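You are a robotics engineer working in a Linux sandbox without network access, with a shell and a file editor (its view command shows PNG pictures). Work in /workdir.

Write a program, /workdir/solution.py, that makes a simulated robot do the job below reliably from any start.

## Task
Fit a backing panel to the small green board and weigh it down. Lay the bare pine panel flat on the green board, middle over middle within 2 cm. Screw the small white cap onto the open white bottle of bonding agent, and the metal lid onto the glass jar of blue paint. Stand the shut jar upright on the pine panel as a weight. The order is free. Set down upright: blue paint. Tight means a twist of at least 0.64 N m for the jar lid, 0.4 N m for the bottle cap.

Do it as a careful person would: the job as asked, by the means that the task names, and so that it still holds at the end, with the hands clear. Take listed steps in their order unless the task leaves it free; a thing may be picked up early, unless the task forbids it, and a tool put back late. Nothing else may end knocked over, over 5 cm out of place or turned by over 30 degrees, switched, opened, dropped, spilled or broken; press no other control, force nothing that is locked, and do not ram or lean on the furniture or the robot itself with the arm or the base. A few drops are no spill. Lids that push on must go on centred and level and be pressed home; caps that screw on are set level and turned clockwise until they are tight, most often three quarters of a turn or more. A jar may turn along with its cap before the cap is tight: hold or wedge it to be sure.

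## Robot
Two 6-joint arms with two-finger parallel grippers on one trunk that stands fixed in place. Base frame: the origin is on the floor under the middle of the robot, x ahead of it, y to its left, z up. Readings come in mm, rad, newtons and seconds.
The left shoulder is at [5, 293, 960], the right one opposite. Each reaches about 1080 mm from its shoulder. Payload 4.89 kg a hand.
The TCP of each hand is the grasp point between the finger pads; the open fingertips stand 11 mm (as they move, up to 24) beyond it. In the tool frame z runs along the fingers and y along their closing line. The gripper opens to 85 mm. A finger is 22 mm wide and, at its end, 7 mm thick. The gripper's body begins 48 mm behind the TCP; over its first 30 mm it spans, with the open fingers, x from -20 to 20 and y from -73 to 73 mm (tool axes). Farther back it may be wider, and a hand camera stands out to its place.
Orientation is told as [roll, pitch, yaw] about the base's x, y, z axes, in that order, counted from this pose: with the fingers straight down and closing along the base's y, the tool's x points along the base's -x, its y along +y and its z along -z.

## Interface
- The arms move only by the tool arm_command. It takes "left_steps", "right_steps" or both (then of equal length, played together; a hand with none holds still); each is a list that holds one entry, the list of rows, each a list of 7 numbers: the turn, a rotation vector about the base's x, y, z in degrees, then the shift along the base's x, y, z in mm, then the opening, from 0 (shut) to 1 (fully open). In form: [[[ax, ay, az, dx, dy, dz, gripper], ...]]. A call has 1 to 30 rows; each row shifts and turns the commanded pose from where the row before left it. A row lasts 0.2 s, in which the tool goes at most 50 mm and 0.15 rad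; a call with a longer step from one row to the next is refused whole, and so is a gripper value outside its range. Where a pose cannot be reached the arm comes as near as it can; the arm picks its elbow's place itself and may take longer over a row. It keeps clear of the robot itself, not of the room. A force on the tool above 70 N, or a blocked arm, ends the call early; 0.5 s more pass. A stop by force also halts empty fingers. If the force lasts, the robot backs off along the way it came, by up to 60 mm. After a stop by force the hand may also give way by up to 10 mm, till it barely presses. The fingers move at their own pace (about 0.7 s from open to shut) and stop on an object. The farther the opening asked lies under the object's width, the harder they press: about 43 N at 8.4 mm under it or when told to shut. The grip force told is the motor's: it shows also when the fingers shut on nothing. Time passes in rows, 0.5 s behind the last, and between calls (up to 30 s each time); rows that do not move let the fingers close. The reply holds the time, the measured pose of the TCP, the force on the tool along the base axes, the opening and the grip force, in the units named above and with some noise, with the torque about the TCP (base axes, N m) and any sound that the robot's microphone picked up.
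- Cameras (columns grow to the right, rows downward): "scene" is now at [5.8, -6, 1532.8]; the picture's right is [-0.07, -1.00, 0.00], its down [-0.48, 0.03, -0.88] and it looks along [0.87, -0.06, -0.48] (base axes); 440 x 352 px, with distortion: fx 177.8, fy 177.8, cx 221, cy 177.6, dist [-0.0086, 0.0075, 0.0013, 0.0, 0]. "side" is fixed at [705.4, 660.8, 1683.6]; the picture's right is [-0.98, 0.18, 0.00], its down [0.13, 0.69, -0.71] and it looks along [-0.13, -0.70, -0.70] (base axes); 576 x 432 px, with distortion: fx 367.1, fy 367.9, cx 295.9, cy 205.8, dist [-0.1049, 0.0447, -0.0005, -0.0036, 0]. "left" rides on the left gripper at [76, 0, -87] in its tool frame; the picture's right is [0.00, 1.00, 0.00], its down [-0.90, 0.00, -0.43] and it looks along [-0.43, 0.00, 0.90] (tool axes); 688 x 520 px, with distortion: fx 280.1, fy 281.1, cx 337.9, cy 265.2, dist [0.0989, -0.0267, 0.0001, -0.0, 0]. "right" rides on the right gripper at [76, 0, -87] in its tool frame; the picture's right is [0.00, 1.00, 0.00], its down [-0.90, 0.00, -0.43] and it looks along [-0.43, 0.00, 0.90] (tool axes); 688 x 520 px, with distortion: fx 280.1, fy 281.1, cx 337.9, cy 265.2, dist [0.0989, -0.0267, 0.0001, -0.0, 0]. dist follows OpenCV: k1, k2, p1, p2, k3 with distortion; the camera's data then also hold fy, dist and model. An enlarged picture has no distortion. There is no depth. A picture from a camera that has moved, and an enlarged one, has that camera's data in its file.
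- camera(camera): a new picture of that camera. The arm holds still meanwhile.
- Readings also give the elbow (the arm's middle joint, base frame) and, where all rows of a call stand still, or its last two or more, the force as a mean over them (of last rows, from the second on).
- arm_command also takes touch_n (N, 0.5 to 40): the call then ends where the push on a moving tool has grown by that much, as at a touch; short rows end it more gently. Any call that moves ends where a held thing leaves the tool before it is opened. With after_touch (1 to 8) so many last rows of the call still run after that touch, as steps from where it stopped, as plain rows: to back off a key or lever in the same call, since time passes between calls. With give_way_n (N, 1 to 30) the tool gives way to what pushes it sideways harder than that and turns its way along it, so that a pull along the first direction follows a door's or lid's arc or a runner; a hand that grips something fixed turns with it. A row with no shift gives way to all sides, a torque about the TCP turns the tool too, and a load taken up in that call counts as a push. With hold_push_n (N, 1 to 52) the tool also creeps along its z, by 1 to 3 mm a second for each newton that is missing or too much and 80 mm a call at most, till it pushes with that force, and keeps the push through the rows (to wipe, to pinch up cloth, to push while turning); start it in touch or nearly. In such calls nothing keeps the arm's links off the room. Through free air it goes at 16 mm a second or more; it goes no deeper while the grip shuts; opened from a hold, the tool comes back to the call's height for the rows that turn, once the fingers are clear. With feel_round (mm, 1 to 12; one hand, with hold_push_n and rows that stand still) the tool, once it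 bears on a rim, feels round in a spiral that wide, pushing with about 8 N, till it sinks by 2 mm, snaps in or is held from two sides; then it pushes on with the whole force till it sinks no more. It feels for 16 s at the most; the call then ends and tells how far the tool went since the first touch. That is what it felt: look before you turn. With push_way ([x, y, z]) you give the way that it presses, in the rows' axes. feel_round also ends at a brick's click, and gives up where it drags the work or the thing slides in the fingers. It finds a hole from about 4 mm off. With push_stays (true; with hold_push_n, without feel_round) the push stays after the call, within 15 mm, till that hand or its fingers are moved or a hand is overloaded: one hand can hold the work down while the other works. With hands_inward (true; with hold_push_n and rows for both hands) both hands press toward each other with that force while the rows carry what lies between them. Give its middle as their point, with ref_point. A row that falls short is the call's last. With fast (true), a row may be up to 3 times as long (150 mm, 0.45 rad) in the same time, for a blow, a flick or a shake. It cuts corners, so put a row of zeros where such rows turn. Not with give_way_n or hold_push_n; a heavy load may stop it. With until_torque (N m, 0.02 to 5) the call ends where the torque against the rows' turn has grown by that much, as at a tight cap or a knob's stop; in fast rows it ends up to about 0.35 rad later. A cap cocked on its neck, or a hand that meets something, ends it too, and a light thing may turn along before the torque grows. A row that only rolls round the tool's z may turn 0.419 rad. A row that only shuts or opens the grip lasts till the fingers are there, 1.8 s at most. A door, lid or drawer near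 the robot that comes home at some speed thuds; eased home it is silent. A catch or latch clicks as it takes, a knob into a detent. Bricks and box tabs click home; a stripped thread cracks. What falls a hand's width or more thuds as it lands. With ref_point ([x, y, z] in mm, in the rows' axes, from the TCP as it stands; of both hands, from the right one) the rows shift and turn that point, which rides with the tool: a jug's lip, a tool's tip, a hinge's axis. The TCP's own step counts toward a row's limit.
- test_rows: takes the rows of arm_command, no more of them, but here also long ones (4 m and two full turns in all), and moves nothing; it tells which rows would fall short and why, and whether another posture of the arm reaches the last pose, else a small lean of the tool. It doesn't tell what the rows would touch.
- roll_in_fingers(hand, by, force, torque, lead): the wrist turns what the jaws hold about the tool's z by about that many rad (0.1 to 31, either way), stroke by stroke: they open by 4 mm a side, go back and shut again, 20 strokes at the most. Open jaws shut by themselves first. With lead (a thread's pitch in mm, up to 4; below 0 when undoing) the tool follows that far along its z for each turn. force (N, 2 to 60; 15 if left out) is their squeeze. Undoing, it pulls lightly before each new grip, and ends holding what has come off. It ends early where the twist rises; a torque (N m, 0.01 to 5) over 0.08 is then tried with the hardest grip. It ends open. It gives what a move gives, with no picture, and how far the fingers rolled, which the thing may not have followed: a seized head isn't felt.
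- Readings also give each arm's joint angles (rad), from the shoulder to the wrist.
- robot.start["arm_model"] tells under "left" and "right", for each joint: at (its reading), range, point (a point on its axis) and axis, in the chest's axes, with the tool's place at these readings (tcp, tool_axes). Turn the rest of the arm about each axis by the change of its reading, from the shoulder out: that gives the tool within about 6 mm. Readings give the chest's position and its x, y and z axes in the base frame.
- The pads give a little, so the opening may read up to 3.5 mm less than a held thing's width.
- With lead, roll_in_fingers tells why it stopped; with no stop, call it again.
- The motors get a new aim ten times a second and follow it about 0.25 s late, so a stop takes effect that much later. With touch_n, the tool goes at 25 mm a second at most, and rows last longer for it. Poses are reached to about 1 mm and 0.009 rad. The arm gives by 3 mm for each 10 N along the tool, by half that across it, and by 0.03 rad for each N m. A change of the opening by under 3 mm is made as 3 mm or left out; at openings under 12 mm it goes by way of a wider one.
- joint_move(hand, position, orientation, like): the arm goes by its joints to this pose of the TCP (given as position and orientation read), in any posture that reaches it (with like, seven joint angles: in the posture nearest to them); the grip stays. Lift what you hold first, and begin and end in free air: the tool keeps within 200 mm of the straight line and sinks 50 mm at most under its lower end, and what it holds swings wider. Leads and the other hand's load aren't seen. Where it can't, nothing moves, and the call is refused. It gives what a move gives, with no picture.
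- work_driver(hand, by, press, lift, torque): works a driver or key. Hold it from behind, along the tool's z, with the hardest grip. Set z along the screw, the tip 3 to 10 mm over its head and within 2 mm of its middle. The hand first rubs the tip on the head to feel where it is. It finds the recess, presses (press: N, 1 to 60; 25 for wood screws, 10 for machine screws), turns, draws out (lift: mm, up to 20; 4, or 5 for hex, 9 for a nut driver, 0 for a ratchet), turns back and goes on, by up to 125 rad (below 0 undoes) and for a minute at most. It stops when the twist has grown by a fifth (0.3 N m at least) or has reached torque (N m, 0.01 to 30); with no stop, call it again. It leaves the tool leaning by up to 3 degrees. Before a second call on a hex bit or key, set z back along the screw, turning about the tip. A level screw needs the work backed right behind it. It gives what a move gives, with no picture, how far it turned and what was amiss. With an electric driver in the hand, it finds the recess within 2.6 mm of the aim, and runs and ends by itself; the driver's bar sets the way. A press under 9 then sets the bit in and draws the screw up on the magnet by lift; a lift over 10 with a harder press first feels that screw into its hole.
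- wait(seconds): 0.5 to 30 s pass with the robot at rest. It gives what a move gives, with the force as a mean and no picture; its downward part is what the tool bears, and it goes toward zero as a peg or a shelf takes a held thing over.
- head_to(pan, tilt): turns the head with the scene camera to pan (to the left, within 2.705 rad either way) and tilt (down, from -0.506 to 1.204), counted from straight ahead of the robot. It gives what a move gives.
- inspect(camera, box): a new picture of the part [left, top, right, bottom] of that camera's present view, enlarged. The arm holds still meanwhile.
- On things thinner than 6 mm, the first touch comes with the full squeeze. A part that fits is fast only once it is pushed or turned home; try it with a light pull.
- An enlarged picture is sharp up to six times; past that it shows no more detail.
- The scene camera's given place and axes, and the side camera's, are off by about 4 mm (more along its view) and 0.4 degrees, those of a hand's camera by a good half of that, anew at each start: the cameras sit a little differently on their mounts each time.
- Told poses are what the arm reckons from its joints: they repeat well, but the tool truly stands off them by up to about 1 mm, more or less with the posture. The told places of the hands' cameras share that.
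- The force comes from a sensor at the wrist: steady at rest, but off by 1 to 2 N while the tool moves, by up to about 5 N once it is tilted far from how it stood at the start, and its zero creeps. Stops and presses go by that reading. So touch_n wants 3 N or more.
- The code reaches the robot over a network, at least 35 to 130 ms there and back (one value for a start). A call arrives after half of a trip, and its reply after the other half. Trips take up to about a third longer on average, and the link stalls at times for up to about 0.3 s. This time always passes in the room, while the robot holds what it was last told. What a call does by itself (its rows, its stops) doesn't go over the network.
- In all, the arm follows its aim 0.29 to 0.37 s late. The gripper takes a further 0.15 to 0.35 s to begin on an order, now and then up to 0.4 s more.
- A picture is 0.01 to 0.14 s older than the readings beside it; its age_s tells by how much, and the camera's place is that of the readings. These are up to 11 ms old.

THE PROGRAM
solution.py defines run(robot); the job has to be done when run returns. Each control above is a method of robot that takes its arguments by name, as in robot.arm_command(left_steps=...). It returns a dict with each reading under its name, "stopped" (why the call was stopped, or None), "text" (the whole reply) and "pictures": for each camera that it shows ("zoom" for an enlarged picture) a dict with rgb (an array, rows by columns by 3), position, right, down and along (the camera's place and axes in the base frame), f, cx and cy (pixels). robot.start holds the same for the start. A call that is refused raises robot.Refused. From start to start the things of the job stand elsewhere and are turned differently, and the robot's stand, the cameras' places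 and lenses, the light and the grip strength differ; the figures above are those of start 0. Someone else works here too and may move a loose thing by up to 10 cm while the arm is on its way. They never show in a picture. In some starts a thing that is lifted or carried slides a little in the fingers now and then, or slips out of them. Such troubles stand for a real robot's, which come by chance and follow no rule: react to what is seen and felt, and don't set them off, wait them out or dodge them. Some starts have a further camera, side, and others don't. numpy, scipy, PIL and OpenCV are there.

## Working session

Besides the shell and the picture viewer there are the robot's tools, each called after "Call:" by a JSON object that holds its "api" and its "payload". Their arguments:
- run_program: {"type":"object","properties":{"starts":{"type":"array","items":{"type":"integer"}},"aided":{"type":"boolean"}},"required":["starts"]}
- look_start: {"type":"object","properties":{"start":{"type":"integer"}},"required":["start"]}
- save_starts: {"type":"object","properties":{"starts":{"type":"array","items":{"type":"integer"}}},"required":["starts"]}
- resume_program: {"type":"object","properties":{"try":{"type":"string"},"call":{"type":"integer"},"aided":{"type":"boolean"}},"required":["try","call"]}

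Start 0 reads:
clock: 0.0
left_position: [359.7, 143.2, 1309.8]
left_orientation: [0.0, 0.0, 0.0]
left_force: [0.0, 0.0, 0.0]
left_moment: [0.0, 0.0, 0.0]
left_opening: 85.2
left_grip_force: 0.2
left_joint angles: [0.41, -0.159, 0.0, 1.276, 1.117, 1.571, 0.41]
left_elbow: [-4.0, 440.1, 1379.8]
right_position: [366.2, -128.9, 1290.4]
right_orientation: [0.0, -0.002, 0.0]
right_force: [0.0, 0.0, 0.0]
right_moment: [0.0, 0.0, 0.0]
right_opening: 85.2
right_grip_force: 0.0
right_joint angles: [0.438, -0.145, 0.0, 1.318, 1.175, 1.571, 0.438]
right_elbow: [2.2, -440.0, 1380.9]
chest position: [-0.0, -0.0, 960.1]
chest axes: [[1.0, -0.0004, 0.0], [0.0004, 1.0, 0.0], [0.0, 0.0, 1.0]]
head pan, tilt: [-0.065, 0.504]
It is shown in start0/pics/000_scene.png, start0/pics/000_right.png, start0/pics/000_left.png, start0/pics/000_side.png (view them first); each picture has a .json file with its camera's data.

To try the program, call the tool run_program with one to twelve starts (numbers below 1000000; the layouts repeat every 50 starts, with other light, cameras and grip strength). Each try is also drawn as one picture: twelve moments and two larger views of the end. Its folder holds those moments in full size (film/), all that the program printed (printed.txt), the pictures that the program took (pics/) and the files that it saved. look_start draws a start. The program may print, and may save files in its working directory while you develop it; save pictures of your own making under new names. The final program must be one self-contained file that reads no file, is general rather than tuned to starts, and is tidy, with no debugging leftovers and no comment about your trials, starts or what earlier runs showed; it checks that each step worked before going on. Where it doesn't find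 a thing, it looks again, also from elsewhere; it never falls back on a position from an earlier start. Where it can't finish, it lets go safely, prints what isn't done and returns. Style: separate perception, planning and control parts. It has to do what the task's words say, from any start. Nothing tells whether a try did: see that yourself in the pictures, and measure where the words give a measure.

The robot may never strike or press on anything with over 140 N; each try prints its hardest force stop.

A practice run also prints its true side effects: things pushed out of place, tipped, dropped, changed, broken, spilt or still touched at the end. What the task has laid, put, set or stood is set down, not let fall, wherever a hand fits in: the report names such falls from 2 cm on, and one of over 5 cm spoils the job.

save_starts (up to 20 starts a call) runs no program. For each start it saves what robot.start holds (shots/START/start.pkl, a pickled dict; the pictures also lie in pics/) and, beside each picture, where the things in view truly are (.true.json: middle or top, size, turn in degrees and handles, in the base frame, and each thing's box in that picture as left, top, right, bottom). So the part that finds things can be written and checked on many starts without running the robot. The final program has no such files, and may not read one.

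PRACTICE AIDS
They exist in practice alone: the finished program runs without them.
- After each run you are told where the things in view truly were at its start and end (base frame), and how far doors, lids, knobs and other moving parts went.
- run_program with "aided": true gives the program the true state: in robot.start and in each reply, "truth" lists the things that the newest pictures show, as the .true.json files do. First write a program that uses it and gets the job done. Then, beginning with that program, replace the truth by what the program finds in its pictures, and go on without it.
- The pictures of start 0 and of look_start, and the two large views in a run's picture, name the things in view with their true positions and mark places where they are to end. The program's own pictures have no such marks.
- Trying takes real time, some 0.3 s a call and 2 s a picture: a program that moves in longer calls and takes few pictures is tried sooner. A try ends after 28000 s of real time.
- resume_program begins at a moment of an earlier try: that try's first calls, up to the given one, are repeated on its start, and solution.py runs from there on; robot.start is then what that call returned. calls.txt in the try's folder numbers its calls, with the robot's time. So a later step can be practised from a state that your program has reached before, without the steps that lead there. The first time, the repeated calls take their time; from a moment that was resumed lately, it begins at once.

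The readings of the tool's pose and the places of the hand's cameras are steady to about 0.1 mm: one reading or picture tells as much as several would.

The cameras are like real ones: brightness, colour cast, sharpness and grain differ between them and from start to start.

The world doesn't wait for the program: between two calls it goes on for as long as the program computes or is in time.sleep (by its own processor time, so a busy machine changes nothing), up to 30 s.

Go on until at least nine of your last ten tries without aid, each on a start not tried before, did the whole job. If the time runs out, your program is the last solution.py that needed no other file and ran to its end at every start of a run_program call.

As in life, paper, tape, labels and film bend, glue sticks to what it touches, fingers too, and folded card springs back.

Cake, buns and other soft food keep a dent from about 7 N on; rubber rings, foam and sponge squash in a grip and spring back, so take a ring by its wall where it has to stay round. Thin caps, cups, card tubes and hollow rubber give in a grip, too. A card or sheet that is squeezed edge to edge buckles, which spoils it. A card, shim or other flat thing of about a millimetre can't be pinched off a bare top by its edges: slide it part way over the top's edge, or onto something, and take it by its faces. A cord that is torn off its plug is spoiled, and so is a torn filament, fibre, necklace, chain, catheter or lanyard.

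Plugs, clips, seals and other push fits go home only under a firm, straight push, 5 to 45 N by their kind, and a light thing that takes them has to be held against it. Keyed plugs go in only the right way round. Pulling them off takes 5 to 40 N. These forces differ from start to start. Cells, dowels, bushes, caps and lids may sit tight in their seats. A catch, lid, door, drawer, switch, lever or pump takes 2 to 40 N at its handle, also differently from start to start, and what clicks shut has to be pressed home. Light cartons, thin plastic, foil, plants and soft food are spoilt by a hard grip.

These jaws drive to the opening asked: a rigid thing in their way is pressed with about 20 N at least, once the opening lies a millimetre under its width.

```bash
cd /workdir; ls -laR . | head -50; nproc; free -g; python3 -c "import sys, numpy, scipy, cv2, PIL; print(sys.version, numpy.__version__, scipy.__version__, cv2.__version__)"; for f in start0/pics/*.json; do echo $f; cat $f; echo; done
```

```text
.:
total 16
drwxr-xr-x  4 agent agent 4096 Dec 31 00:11 .
drwxr-xr-x 22 root  root  4096 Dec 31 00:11 ..
drwxr-xr-x  2 agent agent 4096 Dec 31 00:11 pics
drwxr-xr-x  3 agent agent 4096 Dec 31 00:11 start0

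./pics:
total 8
drwxr-xr-x 2 agent agent 4096 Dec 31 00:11 .
drwxr-xr-x 4 agent agent 4096 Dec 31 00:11 ..

./start0:
total 12
drwxr-xr-x 3 agent agent 4096 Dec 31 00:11 .
drwxr-xr-x 4 agent agent 4096 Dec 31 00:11 ..
drwxr-xr-x 2 agent agent 4096 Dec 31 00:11 pics

./start0/pics:
total 1452
drwxr-xr-x 2 agent agent   4096 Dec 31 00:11 .
drwxr-xr-x 3 agent agent   4096 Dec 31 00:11 ..
-rw-r--r-- 1 agent agent    267 Jan  1  1970 000_left.json
-rw-r--r-- 1 agent agent 437413 Jan  1  1970 000_left.png
-rw-r--r-- 1 agent agent    270 Jan  1  1970 000_right.json
-rw-r--r-- 1 agent agent 438760 Jan  1  1970 000_right.png
-rw-r--r-- 1 agent agent    269 Jan  1  1970 000_scene.json
-rw-r--r-- 1 agent agent 187180 Jan  1  1970 000_scene.png
-rw-r--r-- 1 agent agent    275 Jan  1  1970 000_side.json
-rw-r--r-- 1 agent agent 391519 Jan  1  1970 000_side.png
2
               total        used        free      shared  buff/cache   available
Mem:               3           0           3           0           0           3
Swap:              0           0           0
3.13.15 (main, Aug  5 2026, 12:25:43) [GCC 15.3.0] 2.3.5 1.16.1 4.12.0
start0/pics/000_left.json
{"position": [284.2, 143.3, 1397.1], "right": [0.0008, 1.0, -0.002], "down": [0.903, 0.0002, 0.4295], "along": [0.4295, -0.0022, -0.903], "f": 280.1, "cx": 337.9, "cy": 265.2, "fy": 281.1, "dist": [0.0989, -0.0267, 0.0001, -0.0, 0], "model": "radial", "age_s": 0.118}
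start0/pics/000_right.json
{"position": [290.7, -129.3, 1378.5], "right": [0.0012, 1.0, -0.0006], "down": [0.9024, -0.0009, 0.431], "along": [0.431, -0.0011, -0.9024], "f": 280.1, "cx": 337.9, "cy": 265.2, "fy": 281.1, "dist": [0.0989, -0.0267, 0.0001, -0.0, 0], "model": "radial", "age_s": 0.112}
start0/pics/000_scene.json
{"position": [5.8, -6.0, 1532.8], "right": [-0.0652, -0.9979, 0.0], "down": [-0.4825, 0.0315, -0.8753], "along": [0.8735, -0.0571, -0.4835], "f": 177.8, "cx": 221.0, "cy": 177.6, "fy": 177.8, "dist": [-0.0086, 0.0075, 0.0013, 0.0, 0], "model": "radial", "age_s": 0.111}
start0/pics/000_side.json
{"position": [705.4, 660.8, 1683.6], "right": [-0.9832, 0.1824, 0.0], "down": [0.1286, 0.6932, -0.7092], "along": [-0.1294, -0.6973, -0.705], "f": 367.1, "cx": 295.9, "cy": 205.8, "fy": 367.9, "dist": [-0.1049, 0.0447, -0.0005, -0.0036, 0], "model": "radial", "age_s": 0.132}
```

View /workdir/start0/pics/000_scene.png

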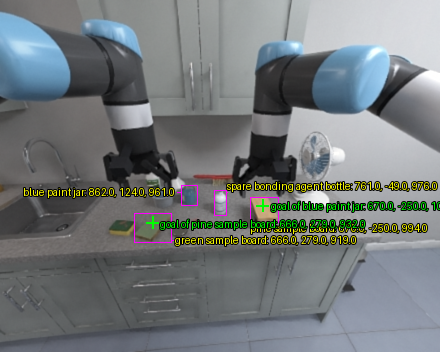

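View /workdir/start0/pics/000_right.png

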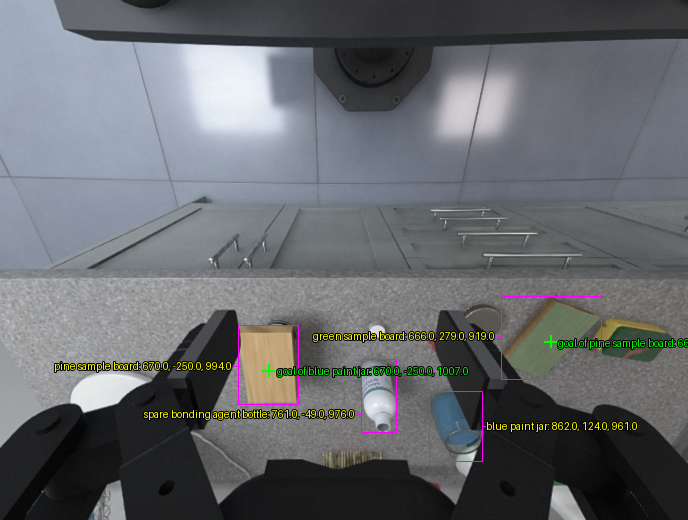

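View /workdir/start0/pics/000_left.png

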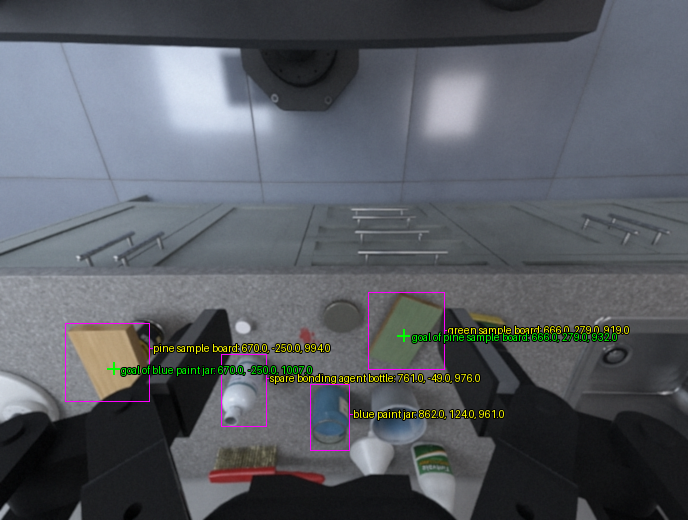

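View /workdir/start0/pics/000_side.png

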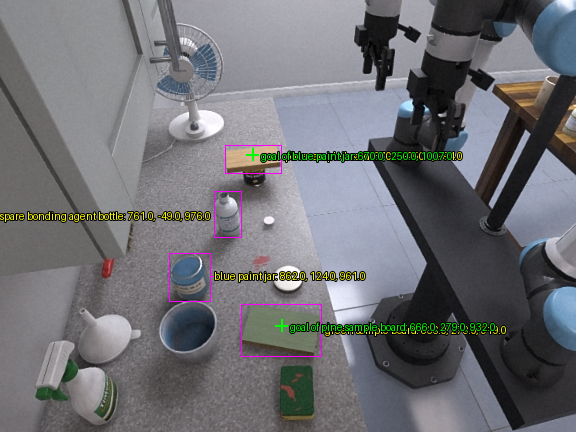

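Call:
{"api": "save_starts", "payload": {"starts": [0,1,2,3,4,5,6,7,8,9,10,11,12,13,14,15,16,17,18,19]}}

```text
shots/0: start.pkl, pics/000_scene.true.json, pics/000_right.true.json, pics/000_left.true.json, pics/000_side.true.json
shots/1: start.pkl, pics/000_scene.true.json, pics/000_right.true.json, pics/000_left.true.json, pics/000_side.true.json
shots/2: start.pkl, pics/000_scene.true.json, pics/000_right.true.json, pics/000_left.true.json, pics/000_side.true.json
shots/3: start.pkl, pics/000_scene.true.json, pics/000_right.true.json, pics/000_left.true.json, pics/000_side.true.json
shots/4: start.pkl, pics/000_scene.true.json, pics/000_right.true.json, pics/000_left.true.json, pics/000_side.true.json
shots/5: start.pkl, pics/000_scene.true.json, pics/000_right.true.json, pics/000_left.true.json, pics/000_side.true.json
shots/6: start.pkl, pics/000_scene.true.json, pics/000_right.true.json, pics/000_left.true.json, pics/000_side.true.json
shots/7: start.pkl, pics/000_scene.true.json, pics/000_right.true.json, pics/000_left.true.json, pics/000_side.true.json
shots/8: start.pkl, pics/000_scene.true.json, pics/000_right.true.json, pics/000_left.true.json, pics/000_side.true.json
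shots/9: start.pkl, pics/000_scene.true.json, pics/000_right.true.json, pics/000_left.true.json, pics/000_side.true.json
shots/10: start.pkl, pics/000_scene.true.json, pics/000_right.true.json, pics/000_left.true.json, pics/000_side.true.json
shots/11: start.pkl, pics/000_scene.true.json, pics/000_right.true.json, pics/000_left.true.json, pics/000_side.true.json
shots/12: start.pkl, pics/000_scene.true.json, pics/000_right.true.json, pics/000_left.true.json, pics/000_side.true.json
shots/13: start.pkl, pics/000_scene.true.json, pics/000_right.true.json, pics/000_left.true.json, pics/000_side.true.json
shots/14: start.pkl, pics/000_scene.true.json, pics/000_right.true.json, pics/000_left.true.json, pics/000_side.true.json
shots/15: start.pkl, pics/000_scene.true.json, pics/000_right.true.json, pics/000_left.true.json, pics/000_side.true.json
shots/16: start.pkl, pics/000_scene.true.json, pics/000_right.true.json, pics/000_left.true.json, pics/000_side.true.json
shots/17: start.pkl, pics/000_scene.true.json, pics/000_right.true.json, pics/000_left.true.json, pics/000_side.true.json
shots/18: start.pkl, pics/000_scene.true.json, pics/000_right.true.json, pics/000_left.true.json, pics/000_side.true.json
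shots/19: start.pkl, pics/000_scene.true.json, pics/000_right.true.json, pics/000_left.true.json, pics/000_side.true.json
```

```bash
cd /workdir; ls -la shots/0 shots/0/pics; for f in shots/0/pics/*.true.json; do echo $f; cat $f; echo; done; python3 -c "
import pickle
s=pickle.load(open('shots/0/start.pkl','rb'))
for k,v in s.items():
    if k=='pictures':
        for c,p in v.items(): print(c,{a:(b.shape if a=='rgb' else b) for a,b in p.items()})
    else: print(k,':',v)
"
```

```text
shots/0:
total 3300
drwxr-xr-x  3 agent agent    4096 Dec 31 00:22 .
drwxr-xr-x 22 agent agent    4096 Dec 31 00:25 ..
drwxr-xr-x  2 agent agent    4096 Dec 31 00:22 pics
-rw-r--r--  1 agent agent 3363190 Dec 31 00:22 start.pkl

shots/0/pics:
total 1492
drwxr-xr-x 2 agent agent   4096 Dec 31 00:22 .
drwxr-xr-x 3 agent agent   4096 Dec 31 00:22 ..
-rw-r--r-- 1 agent agent    267 Jan  1  1970 000_left.json
-rw-r--r-- 1 agent agent 449623 Jan  1  1970 000_left.png
-rw-r--r-- 1 agent agent    745 Jan  1  1970 000_left.true.json
-rw-r--r-- 1 agent agent    270 Jan  1  1970 000_right.json
-rw-r--r-- 1 agent agent 447355 Jan  1  1970 000_right.png
-rw-r--r-- 1 agent agent    746 Jan  1  1970 000_right.true.json
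-rw-r--r-- 1 agent agent    269 Jan  1  1970 000_scene.json
-rw-r--r-- 1 agent agent 184803 Jan  1  1970 000_scene.png
-rw-r--r-- 1 agent agent    746 Jan  1  1970 000_scene.true.json
-rw-r--r-- 1 agent agent    275 Jan  1  1970 000_side.json
-rw-r--r-- 1 agent agent 395345 Jan  1  1970 000_side.png
-rw-r--r-- 1 agent agent    746 Jan  1  1970 000_side.true.json
shots/0/pics/000_left.true.json
{"time_s": 0.0, "things": [{"name": "pine sample board", "centre": [670.0, -250.0, 994.0], "size": [160.0, 89.0, 19.0], "yaw": 180.0, "tilt": 0, "foot_top_z": [985.0, 1004.0], "box": [65, 323, 149, 401]}, {"name": "green sample board", "centre": [666.0, 279.0, 919.0], "size": [160.0, 89.0, 19.0], "yaw": -21.0, "tilt": 0, "foot_top_z": [910.0, 929.0], "box": [368, 292, 444, 369]}, {"name": "spare bonding agent bottle", "centre": [761.0, -49.0, 976.0], "size": [59.0, 59.0, 133.0], "yaw": -41.0, "tilt": 0, "foot_top_z": [910.0, 1043.0], "box": [221, 354, 266, 426]}, {"name": "blue paint jar", "centre": [862.0, 124.0, 961.0], "size": [82.0, 82.0, 103.0], "yaw": 179.0, "tilt": 0, "foot_top_z": [910.0, 1013.0], "box": [310, 384, 349, 450]}]}
shots/0/pics/000_right.true.json
{"time_s": 0.0, "things": [{"name": "pine sample board", "centre": [670.0, -250.0, 994.0], "size": [160.0, 89.0, 19.0], "yaw": 180.0, "tilt": 0, "foot_top_z": [985.0, 1004.0], "box": [238, 325, 298, 404]}, {"name": "green sample board", "centre": [666.0, 279.0, 919.0], "size": [160.0, 89.0, 19.0], "yaw": -21.0, "tilt": 0, "foot_top_z": [910.0, 929.0], "box": [501, 296, 601, 379]}, {"name": "spare bonding agent bottle", "centre": [761.0, -49.0, 976.0], "size": [59.0, 59.0, 133.0], "yaw": -41.0, "tilt": 0, "foot_top_z": [910.0, 1043.0], "box": [361, 359, 396, 432]}, {"name": "blue paint jar", "centre": [862.0, 124.0, 961.0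], "size": [82.0, 82.0, 103.0], "yaw": 179.0, "tilt": 0, "foot_top_z": [910.0, 1013.0], "box": [429, 391, 482, 461]}]}
shots/0/pics/000_scene.true.json
{"time_s": 0.0, "things": [{"name": "pine sample board", "centre": [670.0, -250.0, 994.0], "size": [160.0, 89.0, 19.0], "yaw": 180.0, "tilt": 0, "foot_top_z": [985.0, 1004.0], "box": [250, 197, 278, 222]}, {"name": "green sample board", "centre": [666.0, 279.0, 919.0], "size": [160.0, 89.0, 19.0], "yaw": -21.0, "tilt": 0, "foot_top_z": [910.0, 929.0], "box": [134, 213, 171, 242]}, {"name": "spare bonding agent bottle", "centre": [761.0, -49.0, 976.0], "size": [59.0, 59.0, 133.0], "yaw": -41.0, "tilt": 0, "foot_top_z": [910.0, 1043.0], "box": [214, 190, 226, 215]}, {"name": "blue paint jar", "centre": [862.0, 124.0, 961.0], "size": [82.0, 82.0, 103.0], "yaw": 179.0, "tilt": 0, "foot_top_z": [910.0, 1013.0], "box": [181, 185, 197, 205]}]}
shots/0/pics/000_side.true.json
{"time_s": 0.0, "things": [{"name": "pine sample board", "centre": [670.0, -250.0, 994.0], "size": [160.0, 89.0, 19.0], "yaw": 180.0, "tilt": 0, "foot_top_z": [985.0, 1004.0], "box": [225, 145, 281, 173]}, {"name": "green sample board", "centre": [666.0, 279.0, 919.0], "size": [160.0, 89.0, 19.0], "yaw": -21.0, "tilt": 0, "foot_top_z": [910.0, 929.0], "box": [241, 304, 321, 356]}, {"name": "spare bonding agent bottle", "centre": [761.0, -49.0, 976.0], "size": [59.0, 59.0, 133.0], "yaw": -41.0, "tilt": 0, "foot_top_z": [910.0, 1043.0], "box": [214, 191, 241, 237]}, {"name": "blue paint jar", "centre": [862.0, 124.0, 961.0], "size": [82.0, 82.0, 103.0], "yaw": 179.0, "tilt": 0, "foot_top_z": [910.0, 1013.0], "box": [169, 253, 210, 301]}]}
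stopped : None
text : clock: 0.0
left_position: [359.7, 143.2, 1309.8]
left_orientation: [0.0, 0.0, 0.0]
left_force: [0.0, 0.0, 0.0]
left_moment: [0.0, 0.0, 0.0]
left_opening: 85.2
left_grip_force: 0.2
left_joint angles: [0.41, -0.159, 0.0, 1.276, 1.117, 1.571, 0.41]
left_elbow: [-4.0, 440.1, 1379.8]
right_position: [366.2, -128.9, 1290.4]
right_orientation: [0.0, -0.002, 0.0]
right_force: [0.0, 0.0, 0.0]
right_moment: [0.0, 0.0, 0.0]
right_opening: 85.2
right_grip_force: 0.0
right_joint angles: [0.438, -0.145, 0.0, 1.318, 1.175, 1.571, 0.438]
right_elbow: [2.2, -440.0, 1380.9]
chest position: [-0.0, -0.0, 960.1]
chest axes: [[1.0, -0.0004, 0.0], [0.0004, 1.0, 0.0], [0.0, 0.0, 1.0]]
head pan, tilt: [-0.065, 0.504]
clock : 0.0
left_position : [359.7, 143.2, 1309.8]
left_orientation : [0.0, 0.0, 0.0]
left_force : [0.0, 0.0, 0.0]
left_moment : [0.0, 0.0, 0.0]
left_opening : 85.2
left_grip_force : 0.2
left_joint angles : [0.41, -0.159, 0.0, 1.276, 1.117, 1.571, 0.41]
left_elbow : [-4.0, 440.1, 1379.8]
right_position : [366.2, -128.9, 1290.4]
right_orientation : [0.0, -0.002, 0.0]
right_force : [0.0, 0.0, 0.0]
right_moment : [0.0, 0.0, 0.0]
right_opening : 85.2
right_grip_force : 0.0
right_joint angles : [0.438, -0.145, 0.0, 1.318, 1.175, 1.571, 0.438]
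right_elbow : [2.2, -440.0, 1380.9]
chest position : [-0.0, -0.0, 960.1]
chest axes : [[1.0, -0.0004, 0.0], [0.0004, 1.0, 0.0], [0.0, 0.0, 1.0]]
head pan, tilt : [-0.065, 0.504]
scene {'position': array([   5.8,   -6. , 1532.8]), 'right': array([-0.0652, -0.9979,  0.    ]), 'down': array([-0.4825,  0.0315, -0.8753]), 'along': array([ 0.8735, -0.0571, -0.4835]), 'f': 177.8, 'cx': 221.0, 'cy': 177.6, 'fy': 177.8, 'dist': array([-0.0086,  0.0075,  0.0013,  0.    ,  0.    ]), 'model': 'radial', 'age_s': 0.111, 'rgb': (352, 440, 3)}
right {'position': array([ 290.7, -129.3, 1378.5]), 'right': array([ 1.2e-03,  1.0e+00, -6.0e-04]), 'down': array([ 9.024e-01, -9.000e-04,  4.310e-01]), 'along': array([ 0.431 , -0.0011, -0.9024]), 'f': 280.1, 'cx': 337.9, 'cy': 265.2, 'fy': 281.1, 'dist': array([ 0.0989, -0.0267,  0.0001, -0.    ,  0.    ]), 'model': 'radial', 'age_s': 0.112, 'rgb': (520, 688, 3)}
left {'position': array([ 284.2,  143.3, 1397.1]), 'right': array([ 8.e-04,  1.e+00, -2.e-03]), 'down': array([9.030e-01, 2.000e-04, 4.295e-01]), 'along': array([ 0.4295, -0.0022, -0.903 ]), 'f': 280.1, 'cx': 337.9, 'cy': 265.2, 'fy': 281.1, 'dist': array([ 0.0989, -0.0267,  0.0001, -0.    ,  0.    ]), 'model': 'radial', 'age_s': 0.118, 'rgb': (520, 688, 3)}
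side {'position': array([ 705.4,  660.8, 1683.6]), 'right': array([-0.9832,  0.1824,  0.    ]), 'down': array([ 0.1286,  0.6932, -0.7092]), 'along': array([-0.1294, -0.6973, -0.705 ]), 'f': 367.1, 'cx': 295.9, 'cy': 205.8, 'fy': 367.9, 'dist': array([-0.1049,  0.0447, -0.0005, -0.0036,  0.    ]), 'model': 'radial', 'age_s': 0.132, 'rgb': (432, 576, 3)}
arm_model : {'left': {'at': [0.40998, -0.15882, 0.0, 1.27566, 1.11701, 1.5701, 0.41068], 'range': [[-2.96706, 2.96706], [-1.65806, 1.95477], [0.0, 0.0], [0.03491, 2.86234], [-1.15192, 4.76475], [-2.96706, 2.96706], [-3.05433, 3.05433]], 'point': [[60.0, 420.0, 0.0], [5.0, 293.4, 0.0], [5.0, 293.4, 0.0], [-4.4, 440.4, 419.7], [318.7, 299.9, 591.6], [268.0, 183.5, 591.6], [359.7, 143.5, 491.6]], 'axis': [[0.0, 0.0, -1.0], [0.3986, 0.9171, 0.0], [0.0, 0.0, 0.0], [0.3986, 0.9171, 0.0], [-0.3986, -0.9171, 0.0], [0.9171, -0.3986, 0.0002], [0.0001, 0.0006, 1.0]], 'slides': [False, False, False, False, False, False, False], 'tcp': [359.7, 143.5, 349.6], 'tool_axes': [[-1.0, -0.0006, 0.0001], [-0.0006, 1.0, -0.0006], [-0.0001, -0.0006, -1.0]]}, 'right': {'at': [0.4379, -0.14399, 0.0, 1.31755, 1.17496, 1.57097, 0.4379], 'range': [[-2.96706, 2.96706], [-1.65806, 1.95477], [0.0, 0.0], [0.03491, 2.86234], [-1.15192, 4.76475], [-2.96706, 2.96706], [-3.05433, 3.05433]], 'point': [[60.0, -420.0, 0.0], [1.5, -295.0, 0.0], [1.5, -295.0, 0.0], [1.8, -439.5, 420.6], [329.2, -286.3, 572.3], [275.3, -171.3, 572.3], [366.0, -128.8, 472.4]], 'axis': [[0.0, 0.0, 1.0], [-0.424, 0.9057, 0.0], [0.0, 0.0, 0.0], [-0.424, 0.9057, 0.0], [0.424, -0.9057, 0.0], [-0.9057, -0.424, -0.0015], [0.0014, 0.0005, -1.0]], 'slides': [False, False, False, False, False, False, False], 'tcp': [366.2, -128.7, 330.4], 'tool_axes': [[-1.0, 0.0001, -0.0014], [0.0001, 1.0,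 0.0005], [0.0014, 0.0005, -1.0]]}}
```

```bash
cd /workdir; mkdir -p dev view; cat > dev/summ.py <<'E'
import pickle, json, glob, sys, os
for s in sorted(int(os.path.basename(p)) for p in glob.glob('shots/*')):
    st=pickle.load(open(f'shots/{s}/start.pkl','rb'))
    T={}
    for f in glob.glob(f'shots/{s}/pics/*.true.json'):
        for t in json.load(open(f))['things']: T[t['name']]=t
    print(s, list(st['pictures']), st['left_position'], st['right_position'], st['chest position'], st['head pan, tilt'], 'f',[p['f'] for p in st['pictures'].values()])
    for n,t in sorted(T.items()): print('    ',n,t['centre'],t['size'],t['yaw'],t['tilt'],t['foot_top_z'])
E
python3 dev/summ.py
```

```text
0 ['scene', 'right', 'left', 'side'] [359.7, 143.2, 1309.8] [366.2, -128.9, 1290.4] [-0.0, -0.0, 960.1] [-0.065, 0.504] f [177.8, 280.1, 280.1, 367.1]
     blue paint jar [862.0, 124.0, 961.0] [82.0, 82.0, 103.0] 179.0 0 [910.0, 1013.0]
     green sample board [666.0, 279.0, 919.0] [160.0, 89.0, 19.0] -21.0 0 [910.0, 929.0]
     pine sample board [670.0, -250.0, 994.0] [160.0, 89.0, 19.0] 180.0 0 [985.0, 1004.0]
     spare bonding agent bottle [761.0, -49.0, 976.0] [59.0, 59.0, 133.0] -41.0 0 [910.0, 1043.0]
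1 ['scene', 'right', 'left', 'side'] [367.0, 124.5, 1271.4] [336.1, -194.1, 1296.5] [-0.0, 0.2, 960.0] [0.136, 0.501] f [186.2, 280.1, 280.1, 403.0]
     blue paint jar [799.0, 75.0, 961.0] [82.0, 82.0, 103.0] -32.0 0 [910.0, 1013.0]
     green sample board [685.0, 314.0, 919.0] [160.0, 89.0, 19.0] 175.0 0 [910.0, 929.0]
     jar lid [630.0, 200.0, 917.0] [74.0, 73.0, 15.0] -180.0 0 [910.0, 925.0]
     pine sample board [670.0, -200.0, 994.0] [160.0, 89.0, 19.0] 180.0 0 [985.0, 1004.0]
     spare bonding agent bottle [813.0, -233.0, 976.0] [59.0, 59.0, 133.0] -32.0 0 [910.0, 1043.0]
2 ['scene', 'right', 'left', 'side'] [405.0, 248.2, 1287.3] [372.5, -602.0, 1223.8] [-0.1, 0.1, 960.1] [0.124, 0.574] f [228.1, 280.1, 280.1, 541.2]
     blue paint jar [879.0, 48.0, 961.0] [82.0, 82.0, 103.0] 77.0 0 [910.0, 1013.0]
     green sample board [629.0, 314.0, 919.0] [160.0, 89.0, 19.0] -172.0 0 [910.0, 929.0]
     jar lid [630.0, 200.0, 917.0] [74.0, 73.0, 15.0] -180.0 0 [910.0, 925.0]
     pine sample board [670.0, -200.0, 994.0] [160.0, 89.0, 19.0] 180.0 0 [985.0, 1004.0]
     spare bonding agent bottle [746.0, 146.0, 976.0] [59.0, 59.0, 133.0] 164.0 0 [910.0, 1043.0]
3 ['scene', 'right', 'left', 'side'] [481.5, 287.0, 1243.7] [354.9, -157.7, 1294.4] [-0.1, -0.0, 959.9] [0.021, 0.499] f [205.8, 280.1, 280.1, 521.2]
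     blue paint jar [909.0, 39.0, 961.0] [82.0, 82.0, 103.0] -34.0 0 [910.0, 1013.0]
     green sample board [650.0, 350.0, 919.0] [160.0, 89.0, 19.0] -180.0 0 [910.0, 929.0]
     jar lid [630.0, 200.0, 917.0] [74.0, 73.0, 15.0] -180.0 0 [910.0, 925.0]
     pine sample board [670.0, -200.0, 994.0] [160.0, 89.0, 19.0] 180.0 0 [985.0, 1004.0]
     spare bonding agent bottle [771.0, 57.0, 976.0] [59.0, 59.0, 133.0] -138.0 0 [910.0, 1043.0]Traceback (most recent call last):
  File "/workdir/dev/summ.py", line 8, in <module>
    for n,t in sorted(T.items()): print('    ',n,t['centre'],t['size'],t['yaw'],t['tilt'],t['foot_top_z'])
                                                             ~^^^^^^^^
KeyError: 'size'
```

```bash
cd /workdir; cat > dev/mont.py <<'E'
import sys, cv2, numpy as np
def montage(ims, cols, out, labels=None):
    h=max(i.shape[0] for i in ims); w=max(i.shape[1] for i in ims)
    rows=(len(ims)+cols-1)//cols
    M=np.zeros((rows*h,cols*w,3),np.uint8)
    for k,i in enumerate(ims):
        r,c=divmod(k,cols); M[r*h:r*h+i.shape[0],c*w:c*w+i.shape[1]]=i
        if labels: cv2.putText(M,str(labels[k]),(c*w+4,r*h+16),0,0.55,(0,255,255),2)
    cv2.imwrite(out,M)
if __name__=='__main__':
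    out=sys.argv[1]; cols=int(sys.argv[2]); fs=sys.argv[3:]
    montage([cv2.imread(f) for f in fs],cols,out,[f[-30:] for f in fs])
E
python3 dev/mont.py view/side_a.png 3 shots/{1,2,3,4,5,6,7,8,9}/pics/000_side.png; python3 dev/mont.py view/side_b.png 3 shots/{10,11,12,13,14,15,16,17,18}/pics/000_side.png
```

```text
(no output)
```

```bash
cd /workdir; cat > dev/summ.py <<'E'
import pickle, json, glob, sys, os
for s in sorted(int(os.path.basename(p)) for p in glob.glob('shots/*')):
    st=pickle.load(open(f'shots/{s}/start.pkl','rb'))
    T={}
    for f in glob.glob(f'shots/{s}/pics/*.true.json'):
        for t in json.load(open(f))['things']: T[t['name']]=t
    print(s, list(st['pictures'])[3:], st['left_position'], st['right_position'],st['left_orientation'], st['right_orientation'], st['chest position'], st['head pan, tilt'])
    for n,t in sorted(T.items()): print('    ',*[v for k,v in t.items() if k not in('box',)])
E
python3 dev/summ.py
```

```text
0 ['side'] [359.7, 143.2, 1309.8] [366.2, -128.9, 1290.4] [0.0, 0.0, 0.0] [0.0, -0.002, 0.0] [-0.0, -0.0, 960.1] [-0.065, 0.504]
     blue paint jar [862.0, 124.0, 961.0] [82.0, 82.0, 103.0] 179.0 0 [910.0, 1013.0]
     green sample board [666.0, 279.0, 919.0] [160.0, 89.0, 19.0] -21.0 0 [910.0, 929.0]
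     pine sample board [670.0, -250.0, 994.0] [160.0, 89.0, 19.0] 180.0 0 [985.0, 1004.0]
     spare bonding agent bottle [761.0, -49.0, 976.0] [59.0, 59.0, 133.0] -41.0 0 [910.0, 1043.0]
1 ['side'] [367.0, 124.5, 1271.4] [336.1, -194.1, 1296.5] [0.0, -0.002, 0.0] [0.002, 0.0, -0.001] [-0.0, 0.2, 960.0] [0.136, 0.501]
     blue paint jar [799.0, 75.0, 961.0] [82.0, 82.0, 103.0] -32.0 0 [910.0, 1013.0]
     green sample board [685.0, 314.0, 919.0] [160.0, 89.0, 19.0] 175.0 0 [910.0, 929.0]
     jar lid [630.0, 200.0, 917.0] [74.0, 73.0, 15.0] -180.0 0 [910.0, 925.0]
     pine sample board [670.0, -200.0, 994.0] [160.0, 89.0, 19.0] 180.0 0 [985.0, 1004.0]
     spare bonding agent bottle [813.0, -233.0, 976.0] [59.0, 59.0, 133.0] -32.0 0 [910.0, 1043.0]
2 ['side'] [405.0, 248.2, 1287.3] [372.5, -602.0, 1223.8] [-0.002, 0.0, 0.0] [0.0, 0.0, 0.0] [-0.1, 0.1, 960.1] [0.124, 0.574]
     blue paint jar [879.0, 48.0, 961.0] [82.0, 82.0, 103.0] 77.0 0 [910.0, 1013.0]
     green sample board [629.0, 314.0, 919.0] [160.0, 89.0, 19.0] -172.0 0 [910.0, 929.0]
     jar lid [630.0, 200.0, 917.0] [74.0, 73.0, 15.0] -180.0 0 [910.0, 925.0]
     pine sample board [670.0, -200.0, 994.0] [160.0, 89.0, 19.0] 180.0 0 [985.0, 1004.0]
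     spare bonding agent bottle [746.0, 146.0, 976.0] [59.0, 59.0, 133.0] 164.0 0 [910.0, 1043.0]
3 ['side'] [481.5, 287.0, 1243.7] [354.9, -157.7, 1294.4] [0.0, -0.002, 0.002] [0.002, 0.002, 0.0] [-0.1, -0.0, 959.9] [0.021, 0.499]
     blue paint jar [909.0, 39.0, 961.0] [82.0, 82.0, 103.0] -34.0 0 [910.0, 1013.0]
     green sample board [650.0, 350.0, 919.0] [160.0, 89.0, 19.0] -180.0 0 [910.0, 929.0]
     jar lid [630.0, 200.0, 917.0] [74.0, 73.0, 15.0] -180.0 0 [910.0, 925.0]
     pine sample board [670.0, -200.0, 994.0] [160.0, 89.0, 19.0] 180.0 0 [985.0, 1004.0]
     spare bonding agent bottle [771.0, 57.0, 976.0] [59.0, 59.0, 133.0] -138.0 0 [910.0, 1043.0]
     sponge [658.0, 470.0, 926.0] [[680.0, 421.0, 913.0], [695.0, 509.0, 913.0], [636.0, 519.0, 927.0], [621.0, 431.0, 939.0]] 942.0
4 ['side'] [358.7, 146.7, 1285.4] [360.0, -145.3, 1278.8] [0.0, -0.002, 0.0] [0.004, 0.0, 0.0] [-0.2, 0.2, 960.0] [0.124, 0.679]
     blue paint jar [637.0, 95.0, 961.0] [82.0, 82.0, 103.0] 119.0 0 [910.0, 1013.0]
     green sample board [650.0, 350.0, 919.0] [160.0, 89.0, 19.0] -180.0 0 [910.0, 929.0]
     pine sample board [670.0, -200.0, 994.0] [160.0, 89.0, 19.0] 180.0 0 [985.0, 1004.0]
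     spare bonding agent bottle [949.0, 37.0, 976.0] [59.0, 59.0, 133.0] 105.0 0 [910.0, 1043.0]
5 ['side'] [433.5, 191.9, 1251.8] [423.2, -212.8, 1276.4] [-0.002, -0.001, -0.002] [0.0, 0.0, 0.0] [-0.0, -0.0, 960.0] [0.068, 0.806]
     blue paint jar [813.0, 129.0, 961.0] [82.0, 82.0, 103.0] -51.0 0 [910.0, 1013.0]
     green sample board [616.0, 299.0, 919.0] [160.0, 89.0, 19.0] -6.0 0 [910.0, 929.0]
     jar lid [630.0, 150.0, 917.0] [74.0, 73.0, 15.0] 180.0 0 [910.0, 925.0]
     pine sample board [670.0, -250.0, 994.0] [160.0, 89.0, 19.0] 180.0 0 [985.0, 1004.0]
     spare bonding agent bottle [862.0, -312.0, 976.0] [59.0, 59.0, 133.0] 177.0 0 [910.0, 1043.0]
     wax polish tin [670.0, -250.0, 945.0] [72.0, 72.0, 71.0] 180.0 0 [910.0, 981.0]
6 ['side'] [364.0, 135.7, 1258.9] [362.2, -139.4, 1271.2] [-0.002, -0.003, 0.0] [0.005, -0.002, -0.002] [-0.0, 0.1, 960.2] [0.054, 0.632]
     blue paint jar [950.0, 63.0, 961.0] [82.0, 82.0, 103.0] 36.0 0 [910.0, 1013.0]
     green sample board [650.0, 300.0, 919.0] [160.0, 89.0, 19.0] -180.0 0 [910.0, 929.0]
     jar lid [630.0, 150.0, 917.0] [74.0, 73.0, 15.0] -180.0 0 [910.0, 925.0]
     pine sample board [670.0, -250.0, 994.0] [160.0, 89.0, 19.0] 180.0 0 [985.0, 1004.0]
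     spare bonding agent bottle [880.0, -57.0, 976.0] [59.0, 59.0, 133.0] 89.0 0 [910.0, 1043.0]
7 ['side'] [369.1, 118.9, 1269.8] [499.6, -254.1, 1222.6] [0.0, 0.0, 0.0] [0.0, 0.0, -0.001] [-0.0, 0.1, 960.0] [-0.063, 0.82]
     blue paint jar [928.0, 5.0, 961.0] [82.0, 82.0, 103.0] -30.0 0 [910.0, 1013.0]
     bottle cap [650.0, -100.0, 918.0] [30.0, 30.0, 16.0] 180.0 0 [910.0, 926.0]
     green sample board [698.0, 242.0, 919.0] [160.0, 89.0, 19.0] -8.0 0 [910.0, 929.0]
     jar lid [630.0, 100.0, 917.0] [74.0, 73.0, 15.0] 180.0 0 [910.0, 925.0]
     pine sample board [670.0, -300.0, 994.0] [160.0, 89.0, 19.0] 180.0 0 [985.0, 1004.0]
     spare bonding agent bottle [708.0, -12.0, 976.0] [59.0, 59.0, 133.0] -120.0 0 [910.0, 1043.0]
     wax polish tin [670.0, -300.0, 945.0] [72.0, 72.0, 71.0] 180.0 0 [910.0, 981.0]
8 ['side'] [447.8, 155.1, 1233.6] [490.8, -270.7, 1242.0] [0.0, 0.002, -0.001] [0.0, 0.0, -0.002] [0.1, -0.1, 960.0] [0.099, 0.571]
     blue paint jar [860.0, 145.0, 961.0] [82.0, 82.0, 103.0] -78.0 0 [910.0, 1013.0]
     bottle cap [650.0, -50.0, 918.0] [30.0, 30.0, 16.0] 180.0 0 [910.0, 926.0]
     green sample board [638.0, 264.0, 919.0] [160.0, 89.0, 19.0] -177.0 0 [910.0, 929.0]
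     jar lid [630.0, 150.0, 917.0] [74.0, 73.0, 15.0] 180.0 0 [910.0, 925.0]
     pine sample board [670.0, -250.0, 994.0] [160.0, 89.0, 19.0] 180.0 0 [985.0, 1004.0]
     spare bonding agent bottle [960.0, -157.0, 976.0] [59.0, 59.0, 133.0] -46.0 0 [910.0, 1043.0]
     wax polish tin [670.0, -250.0, 945.0] [72.0, 72.0, 71.0] 180.0 0 [910.0, 981.0]
9 ['side'] [358.1, 149.7, 1307.2] [414.1, -230.6, 1269.8] [0.0, 0.0, 0.0] [0.0, 0.0, 0.0] [0.0, 0.1, 960.2] [-0.119, 0.6]
     blue paint jar [908.0, 51.0, 961.0] [82.0, 82.0, 103.0] 130.0 0 [910.0, 1013.0]
     green sample board [697.0, 280.0, 919.0] [160.0, 89.0, 19.0] 10.0 0 [910.0, 929.0]
     pine sample board [670.0, -250.0, 994.0] [160.0, 89.0, 19.0] 180.0 0 [985.0, 1004.0]
     spare bonding agent bottle [932.0, -70.0, 976.0] [59.0, 59.0, 133.0] -57.0 0 [910.0, 1043.0]
     wax polish tin [670.0, -250.0, 945.0] [72.0, 72.0, 71.0] 180.0 0 [910.0, 981.0]
10 ['side'] [426.6, 207.1, 1267.3] [366.5, -127.5, 1260.6] [0.0, -0.002, 0.0] [0.0, 0.0, 0.0] [-0.1, 0.0, 960.1] [-0.01, 0.501]
     blue paint jar [783.0, 117.0, 961.0] [82.0, 82.0, 103.0] 170.0 0 [910.0, 1013.0]
     bottle cap [650.0, -50.0, 918.0] [30.0, 30.0, 16.0] -180.0 0 [910.0, 926.0]
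     green sample board [666.0, 276.0, 919.0] [160.0, 89.0, 19.0] 3.0 0 [910.0, 929.0]
     jar lid [630.0, 150.0, 917.0] [74.0, 73.0, 15.0] -180.0 0 [910.0, 925.0]
     pine sample board [670.0, -250.0, 994.0] [160.0, 89.0, 19.0] 180.0 0 [985.0, 1004.0]
     spare bonding agent bottle [955.0, -147.0, 976.0] [59.0, 59.0, 133.0] -147.0 0 [910.0, 1043.0]
11 ['side'] [360.0, 144.5, 1280.1] [359.2, -145.9, 1320.2] [0.0, 0.0, 0.0] [0.005, 0.0, -0.002] [-0.1, 0.0, 959.9] [0.143, 0.665]
     blue paint jar [919.0, 110.0, 961.0] [82.0, 82.0, 103.0] -64.0 0 [910.0, 1013.0]
     green sample board [650.0, 350.0, 919.0] [160.0, 89.0, 19.0] -180.0 0 [910.0, 929.0]
     pine sample board [670.0, -200.0, 994.0] [160.0, 89.0, 19.0] 180.0 0 [985.0, 1004.0]
     spare bonding agent bottle [609.0, -99.0, 976.0] [59.0, 59.0, 133.0] 60.0 0 [910.0, 1043.0]
12 ['side'] [502.9, 247.3, 1230.1] [355.4, -154.7, 1294.4] [0.0, -0.002, -0.002] [0.003, 0.002, 0.002] [0.0, 0.2, 960.0] [-0.042, 0.49]
     blue paint jar [874.0, -101.0, 961.0] [82.0, 82.0, 103.0] 41.0 0 [910.0, 1013.0]
     bottle cap [650.0, 0.0, 918.0] [30.0, 30.0, 16.0] -180.0 0 [910.0, 926.0]
     green sample board [692.0, 319.0, 919.0] [160.0, 89.0, 19.0] -1.0 0 [910.0, 929.0]
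     jar lid [630.0, 200.0, 917.0] [74.0, 73.0, 15.0] -180.0 0 [910.0, 925.0]
     pine sample board [670.0, -200.0, 994.0] [160.0, 89.0, 19.0] 180.0 0 [985.0, 1004.0]
     spare bonding agent bottle [635.0, 71.0, 976.0] [59.0, 59.0, 133.0] 56.0 0 [910.0, 1043.0]
     sponge [658.0, 470.0, 926.0] [[680.0, 421.0, 913.0], [695.0, 509.0, 913.0], [636.0, 519.0, 927.0], [621.0, 431.0, 939.0]] 942.0
13 ['side'] [371.3, 112.2, 1267.5] [467.1, -308.7, 1266.7] [0.0, 0.0, 0.0] [0.0, 0.0, 0.0] [0.1, -0.1, 960.3] [-0.061, 0.496]
     blue paint jar [837.0, 18.0, 961.0] [82.0, 82.0, 103.0] -41.0 0 [910.0, 1013.0]
     bottle cap [650.0, -100.0, 918.0] [30.0, 30.0, 16.0] -180.0 0 [910.0, 926.0]
     green sample board [650.0, 250.0, 919.0] [160.0, 89.0, 19.0] -180.0 0 [910.0, 929.0]
     jar lid [630.0, 100.0, 917.0] [74.0, 73.0, 15.0] -180.0 0 [910.0, 925.0]
     pine sample board [670.0, -300.0, 994.0] [160.0, 89.0, 19.0] 180.0 0 [985.0, 1004.0]
     spare bonding agent bottle [815.0, -391.0, 976.0] [59.0, 59.0, 133.0] 81.0 0 [910.0, 1043.0]
     wax polish tin [670.0, -300.0, 945.0] [72.0, 72.0, 71.0] 180.0 0 [910.0, 981.0]
14 ['side'] [461.5, 318.2, 1268.7] [367.2, -124.3, 1282.4] [0.0, 0.0, -0.002] [0.0, 0.0, 0.0] [-0.2, -0.1, 960.2] [0.075, 0.867]
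     blue paint jar [789.0, 193.0, 961.0] [82.0, 82.0, 103.0] 33.0 0 [910.0, 1013.0]
     green sample board [650.0, 350.0, 919.0] [160.0, 89.0, 19.0] 180.0 0 [910.0, 929.0]
     jar lid [630.0, 200.0, 917.0] [74.0, 73.0, 15.0] 180.0 0 [910.0, 925.0]
     pine sample board [670.0, -200.0, 994.0] [160.0, 89.0, 19.0] 180.0 0 [985.0, 1004.0]
     spare bonding agent bottle [730.0, 85.0, 976.0] [59.0, 59.0, 133.0] -106.0 0 [910.0, 1043.0]
     sponge [658.0, 470.0, 926.0] [[680.0, 420.0, 913.0], [695.0, 509.0, 913.0], [636.0, 519.0, 927.0], [621.0, 431.0, 939.0]] 942.0
15 ['side'] [358.4, 148.8, 1322.4] [508.7, -236.8, 1226.3] [0.0, 0.0, -0.002] [-0.002, -0.002, 0.002] [-0.2, -0.0, 960.1] [0.15, 0.579]
     blue paint jar [822.0, -2.0, 961.0] [82.0, 82.0, 103.0] 92.0 0 [910.0, 1013.0]
     bottle cap [650.0, -50.0, 918.0] [30.0, 30.0, 16.0] 180.0 0 [910.0, 926.0]
     green sample board [650.0, 300.0, 919.0] [160.0, 89.0, 19.0] 180.0 0 [910.0, 929.0]
     pine sample board [670.0, -250.0, 994.0] [160.0, 89.0, 19.0] 180.0 0 [985.0, 1004.0]
     spare bonding agent bottle [700.0, -141.0, 976.0] [59.0, 59.0, 133.0] -108.0 0 [910.0, 1043.0]
     wax polish tin [670.0, -250.0, 945.0] [72.0, 72.0, 71.0] 180.0 0 [910.0, 981.0]
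16 ['side'] [361.5, 139.6, 1317.2] [357.4, -150.7, 1287.6] [0.0, 0.0, -0.002] [0.004, 0.0, 0.0] [0.0, -0.1, 959.9] [-0.145, 0.595]
     blue paint jar [958.0, 14.0, 961.0] [82.0, 82.0, 103.0] -58.0 0 [910.0, 1013.0]
     green sample board [650.0, 250.0, 919.0] [160.0, 89.0, 19.0] -180.0 0 [910.0, 929.0]
     pine sample board [670.0, -300.0, 994.0] [160.0, 89.0, 19.0] 180.0 0 [985.0, 1004.0]
     spare bonding agent bottle [801.0, 26.0, 976.0] [59.0, 59.0, 133.0] -61.0 0 [910.0, 1043.0]
17 ['side'] [374.2, 106.0, 1270.4] [410.3, -237.5, 1289.2] [0.002, 0.0, 0.0] [0.0, 0.0, 0.0] [-0.2, -0.2, 959.9] [0.016, 0.689]
     blue paint jar [840.0, -125.0, 961.0] [82.0, 82.0, 103.0] 3.0 0 [910.0, 1013.0]
     green sample board [650.0, 300.0, 919.0] [160.0, 89.0, 19.0] 180.0 0 [910.0, 929.0]
     jar lid [630.0, 150.0, 917.0] [74.0, 73.0, 15.0] 180.0 0 [910.0, 925.0]
     pine sample board [670.0, -250.0, 994.0] [160.0, 89.0, 19.0] 180.0 0 [985.0, 1004.0]
     spare bonding agent bottle [640.0, -148.0, 976.0] [59.0, 59.0, 133.0] 79.0 0 [910.0, 1043.0]
     wax polish tin [670.0, -250.0, 945.0] [72.0, 72.0, 71.0] 180.0 0 [910.0, 981.0]
18 ['side'] [372.9, 107.0, 1244.1] [342.8, -182.0, 1311.0] [0.0, 0.002, 0.0] [0.002, 0.0, 0.0] [-0.1, -0.0, 960.0] [0.086, 0.703]
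     blue paint jar [804.0, -189.0, 961.0] [82.0, 82.0, 103.0] 99.0 0 [910.0, 1013.0]
     green sample board [650.0, 250.0, 919.0] [160.0, 89.0, 19.0] -180.0 0 [910.0, 929.0]
     jar lid [630.0, 100.0, 917.0] [74.0, 73.0, 15.0] -180.0 0 [910.0, 925.0]
     pine sample board [670.0, -300.0, 994.0] [160.0, 89.0, 19.0] 180.0 0 [985.0, 1004.0]
     spare bonding agent bottle [935.0, -42.0, 976.0] [59.0, 59.0, 133.0] 0.0 0 [910.0, 1043.0]
19 ['side'] [367.3, 125.7, 1304.9] [444.4, -167.4, 1221.4] [0.0, 0.0, 0.0] [0.0, -0.005, 0.0] [-0.0, 0.0, 960.2] [-0.124, 0.705]
     blue paint jar [922.0, -29.0, 961.0] [82.0, 82.0, 103.0] -96.0 0 [910.0, 1013.0]
     bottle cap [650.0, -50.0, 918.0] [30.0, 30.0, 16.0] -180.0 0 [910.0, 926.0]
     green sample board [650.0, 300.0, 919.0] [160.0, 89.0, 19.0] -180.0 0 [910.0, 929.0]
     pine sample board [670.0, -250.0, 994.0] [160.0, 89.0, 19.0] 180.0 0 [985.0, 1004.0]
     spare bonding agent bottle [725.0, -101.0, 976.0] [59.0, 59.0, 133.0] -67.0 0 [910.0, 1043.0]
     wax polish tin [670.0, -250.0, 945.0] [72.0, 72.0, 71.0] 180.0 0 [910.0, 981.0]
```

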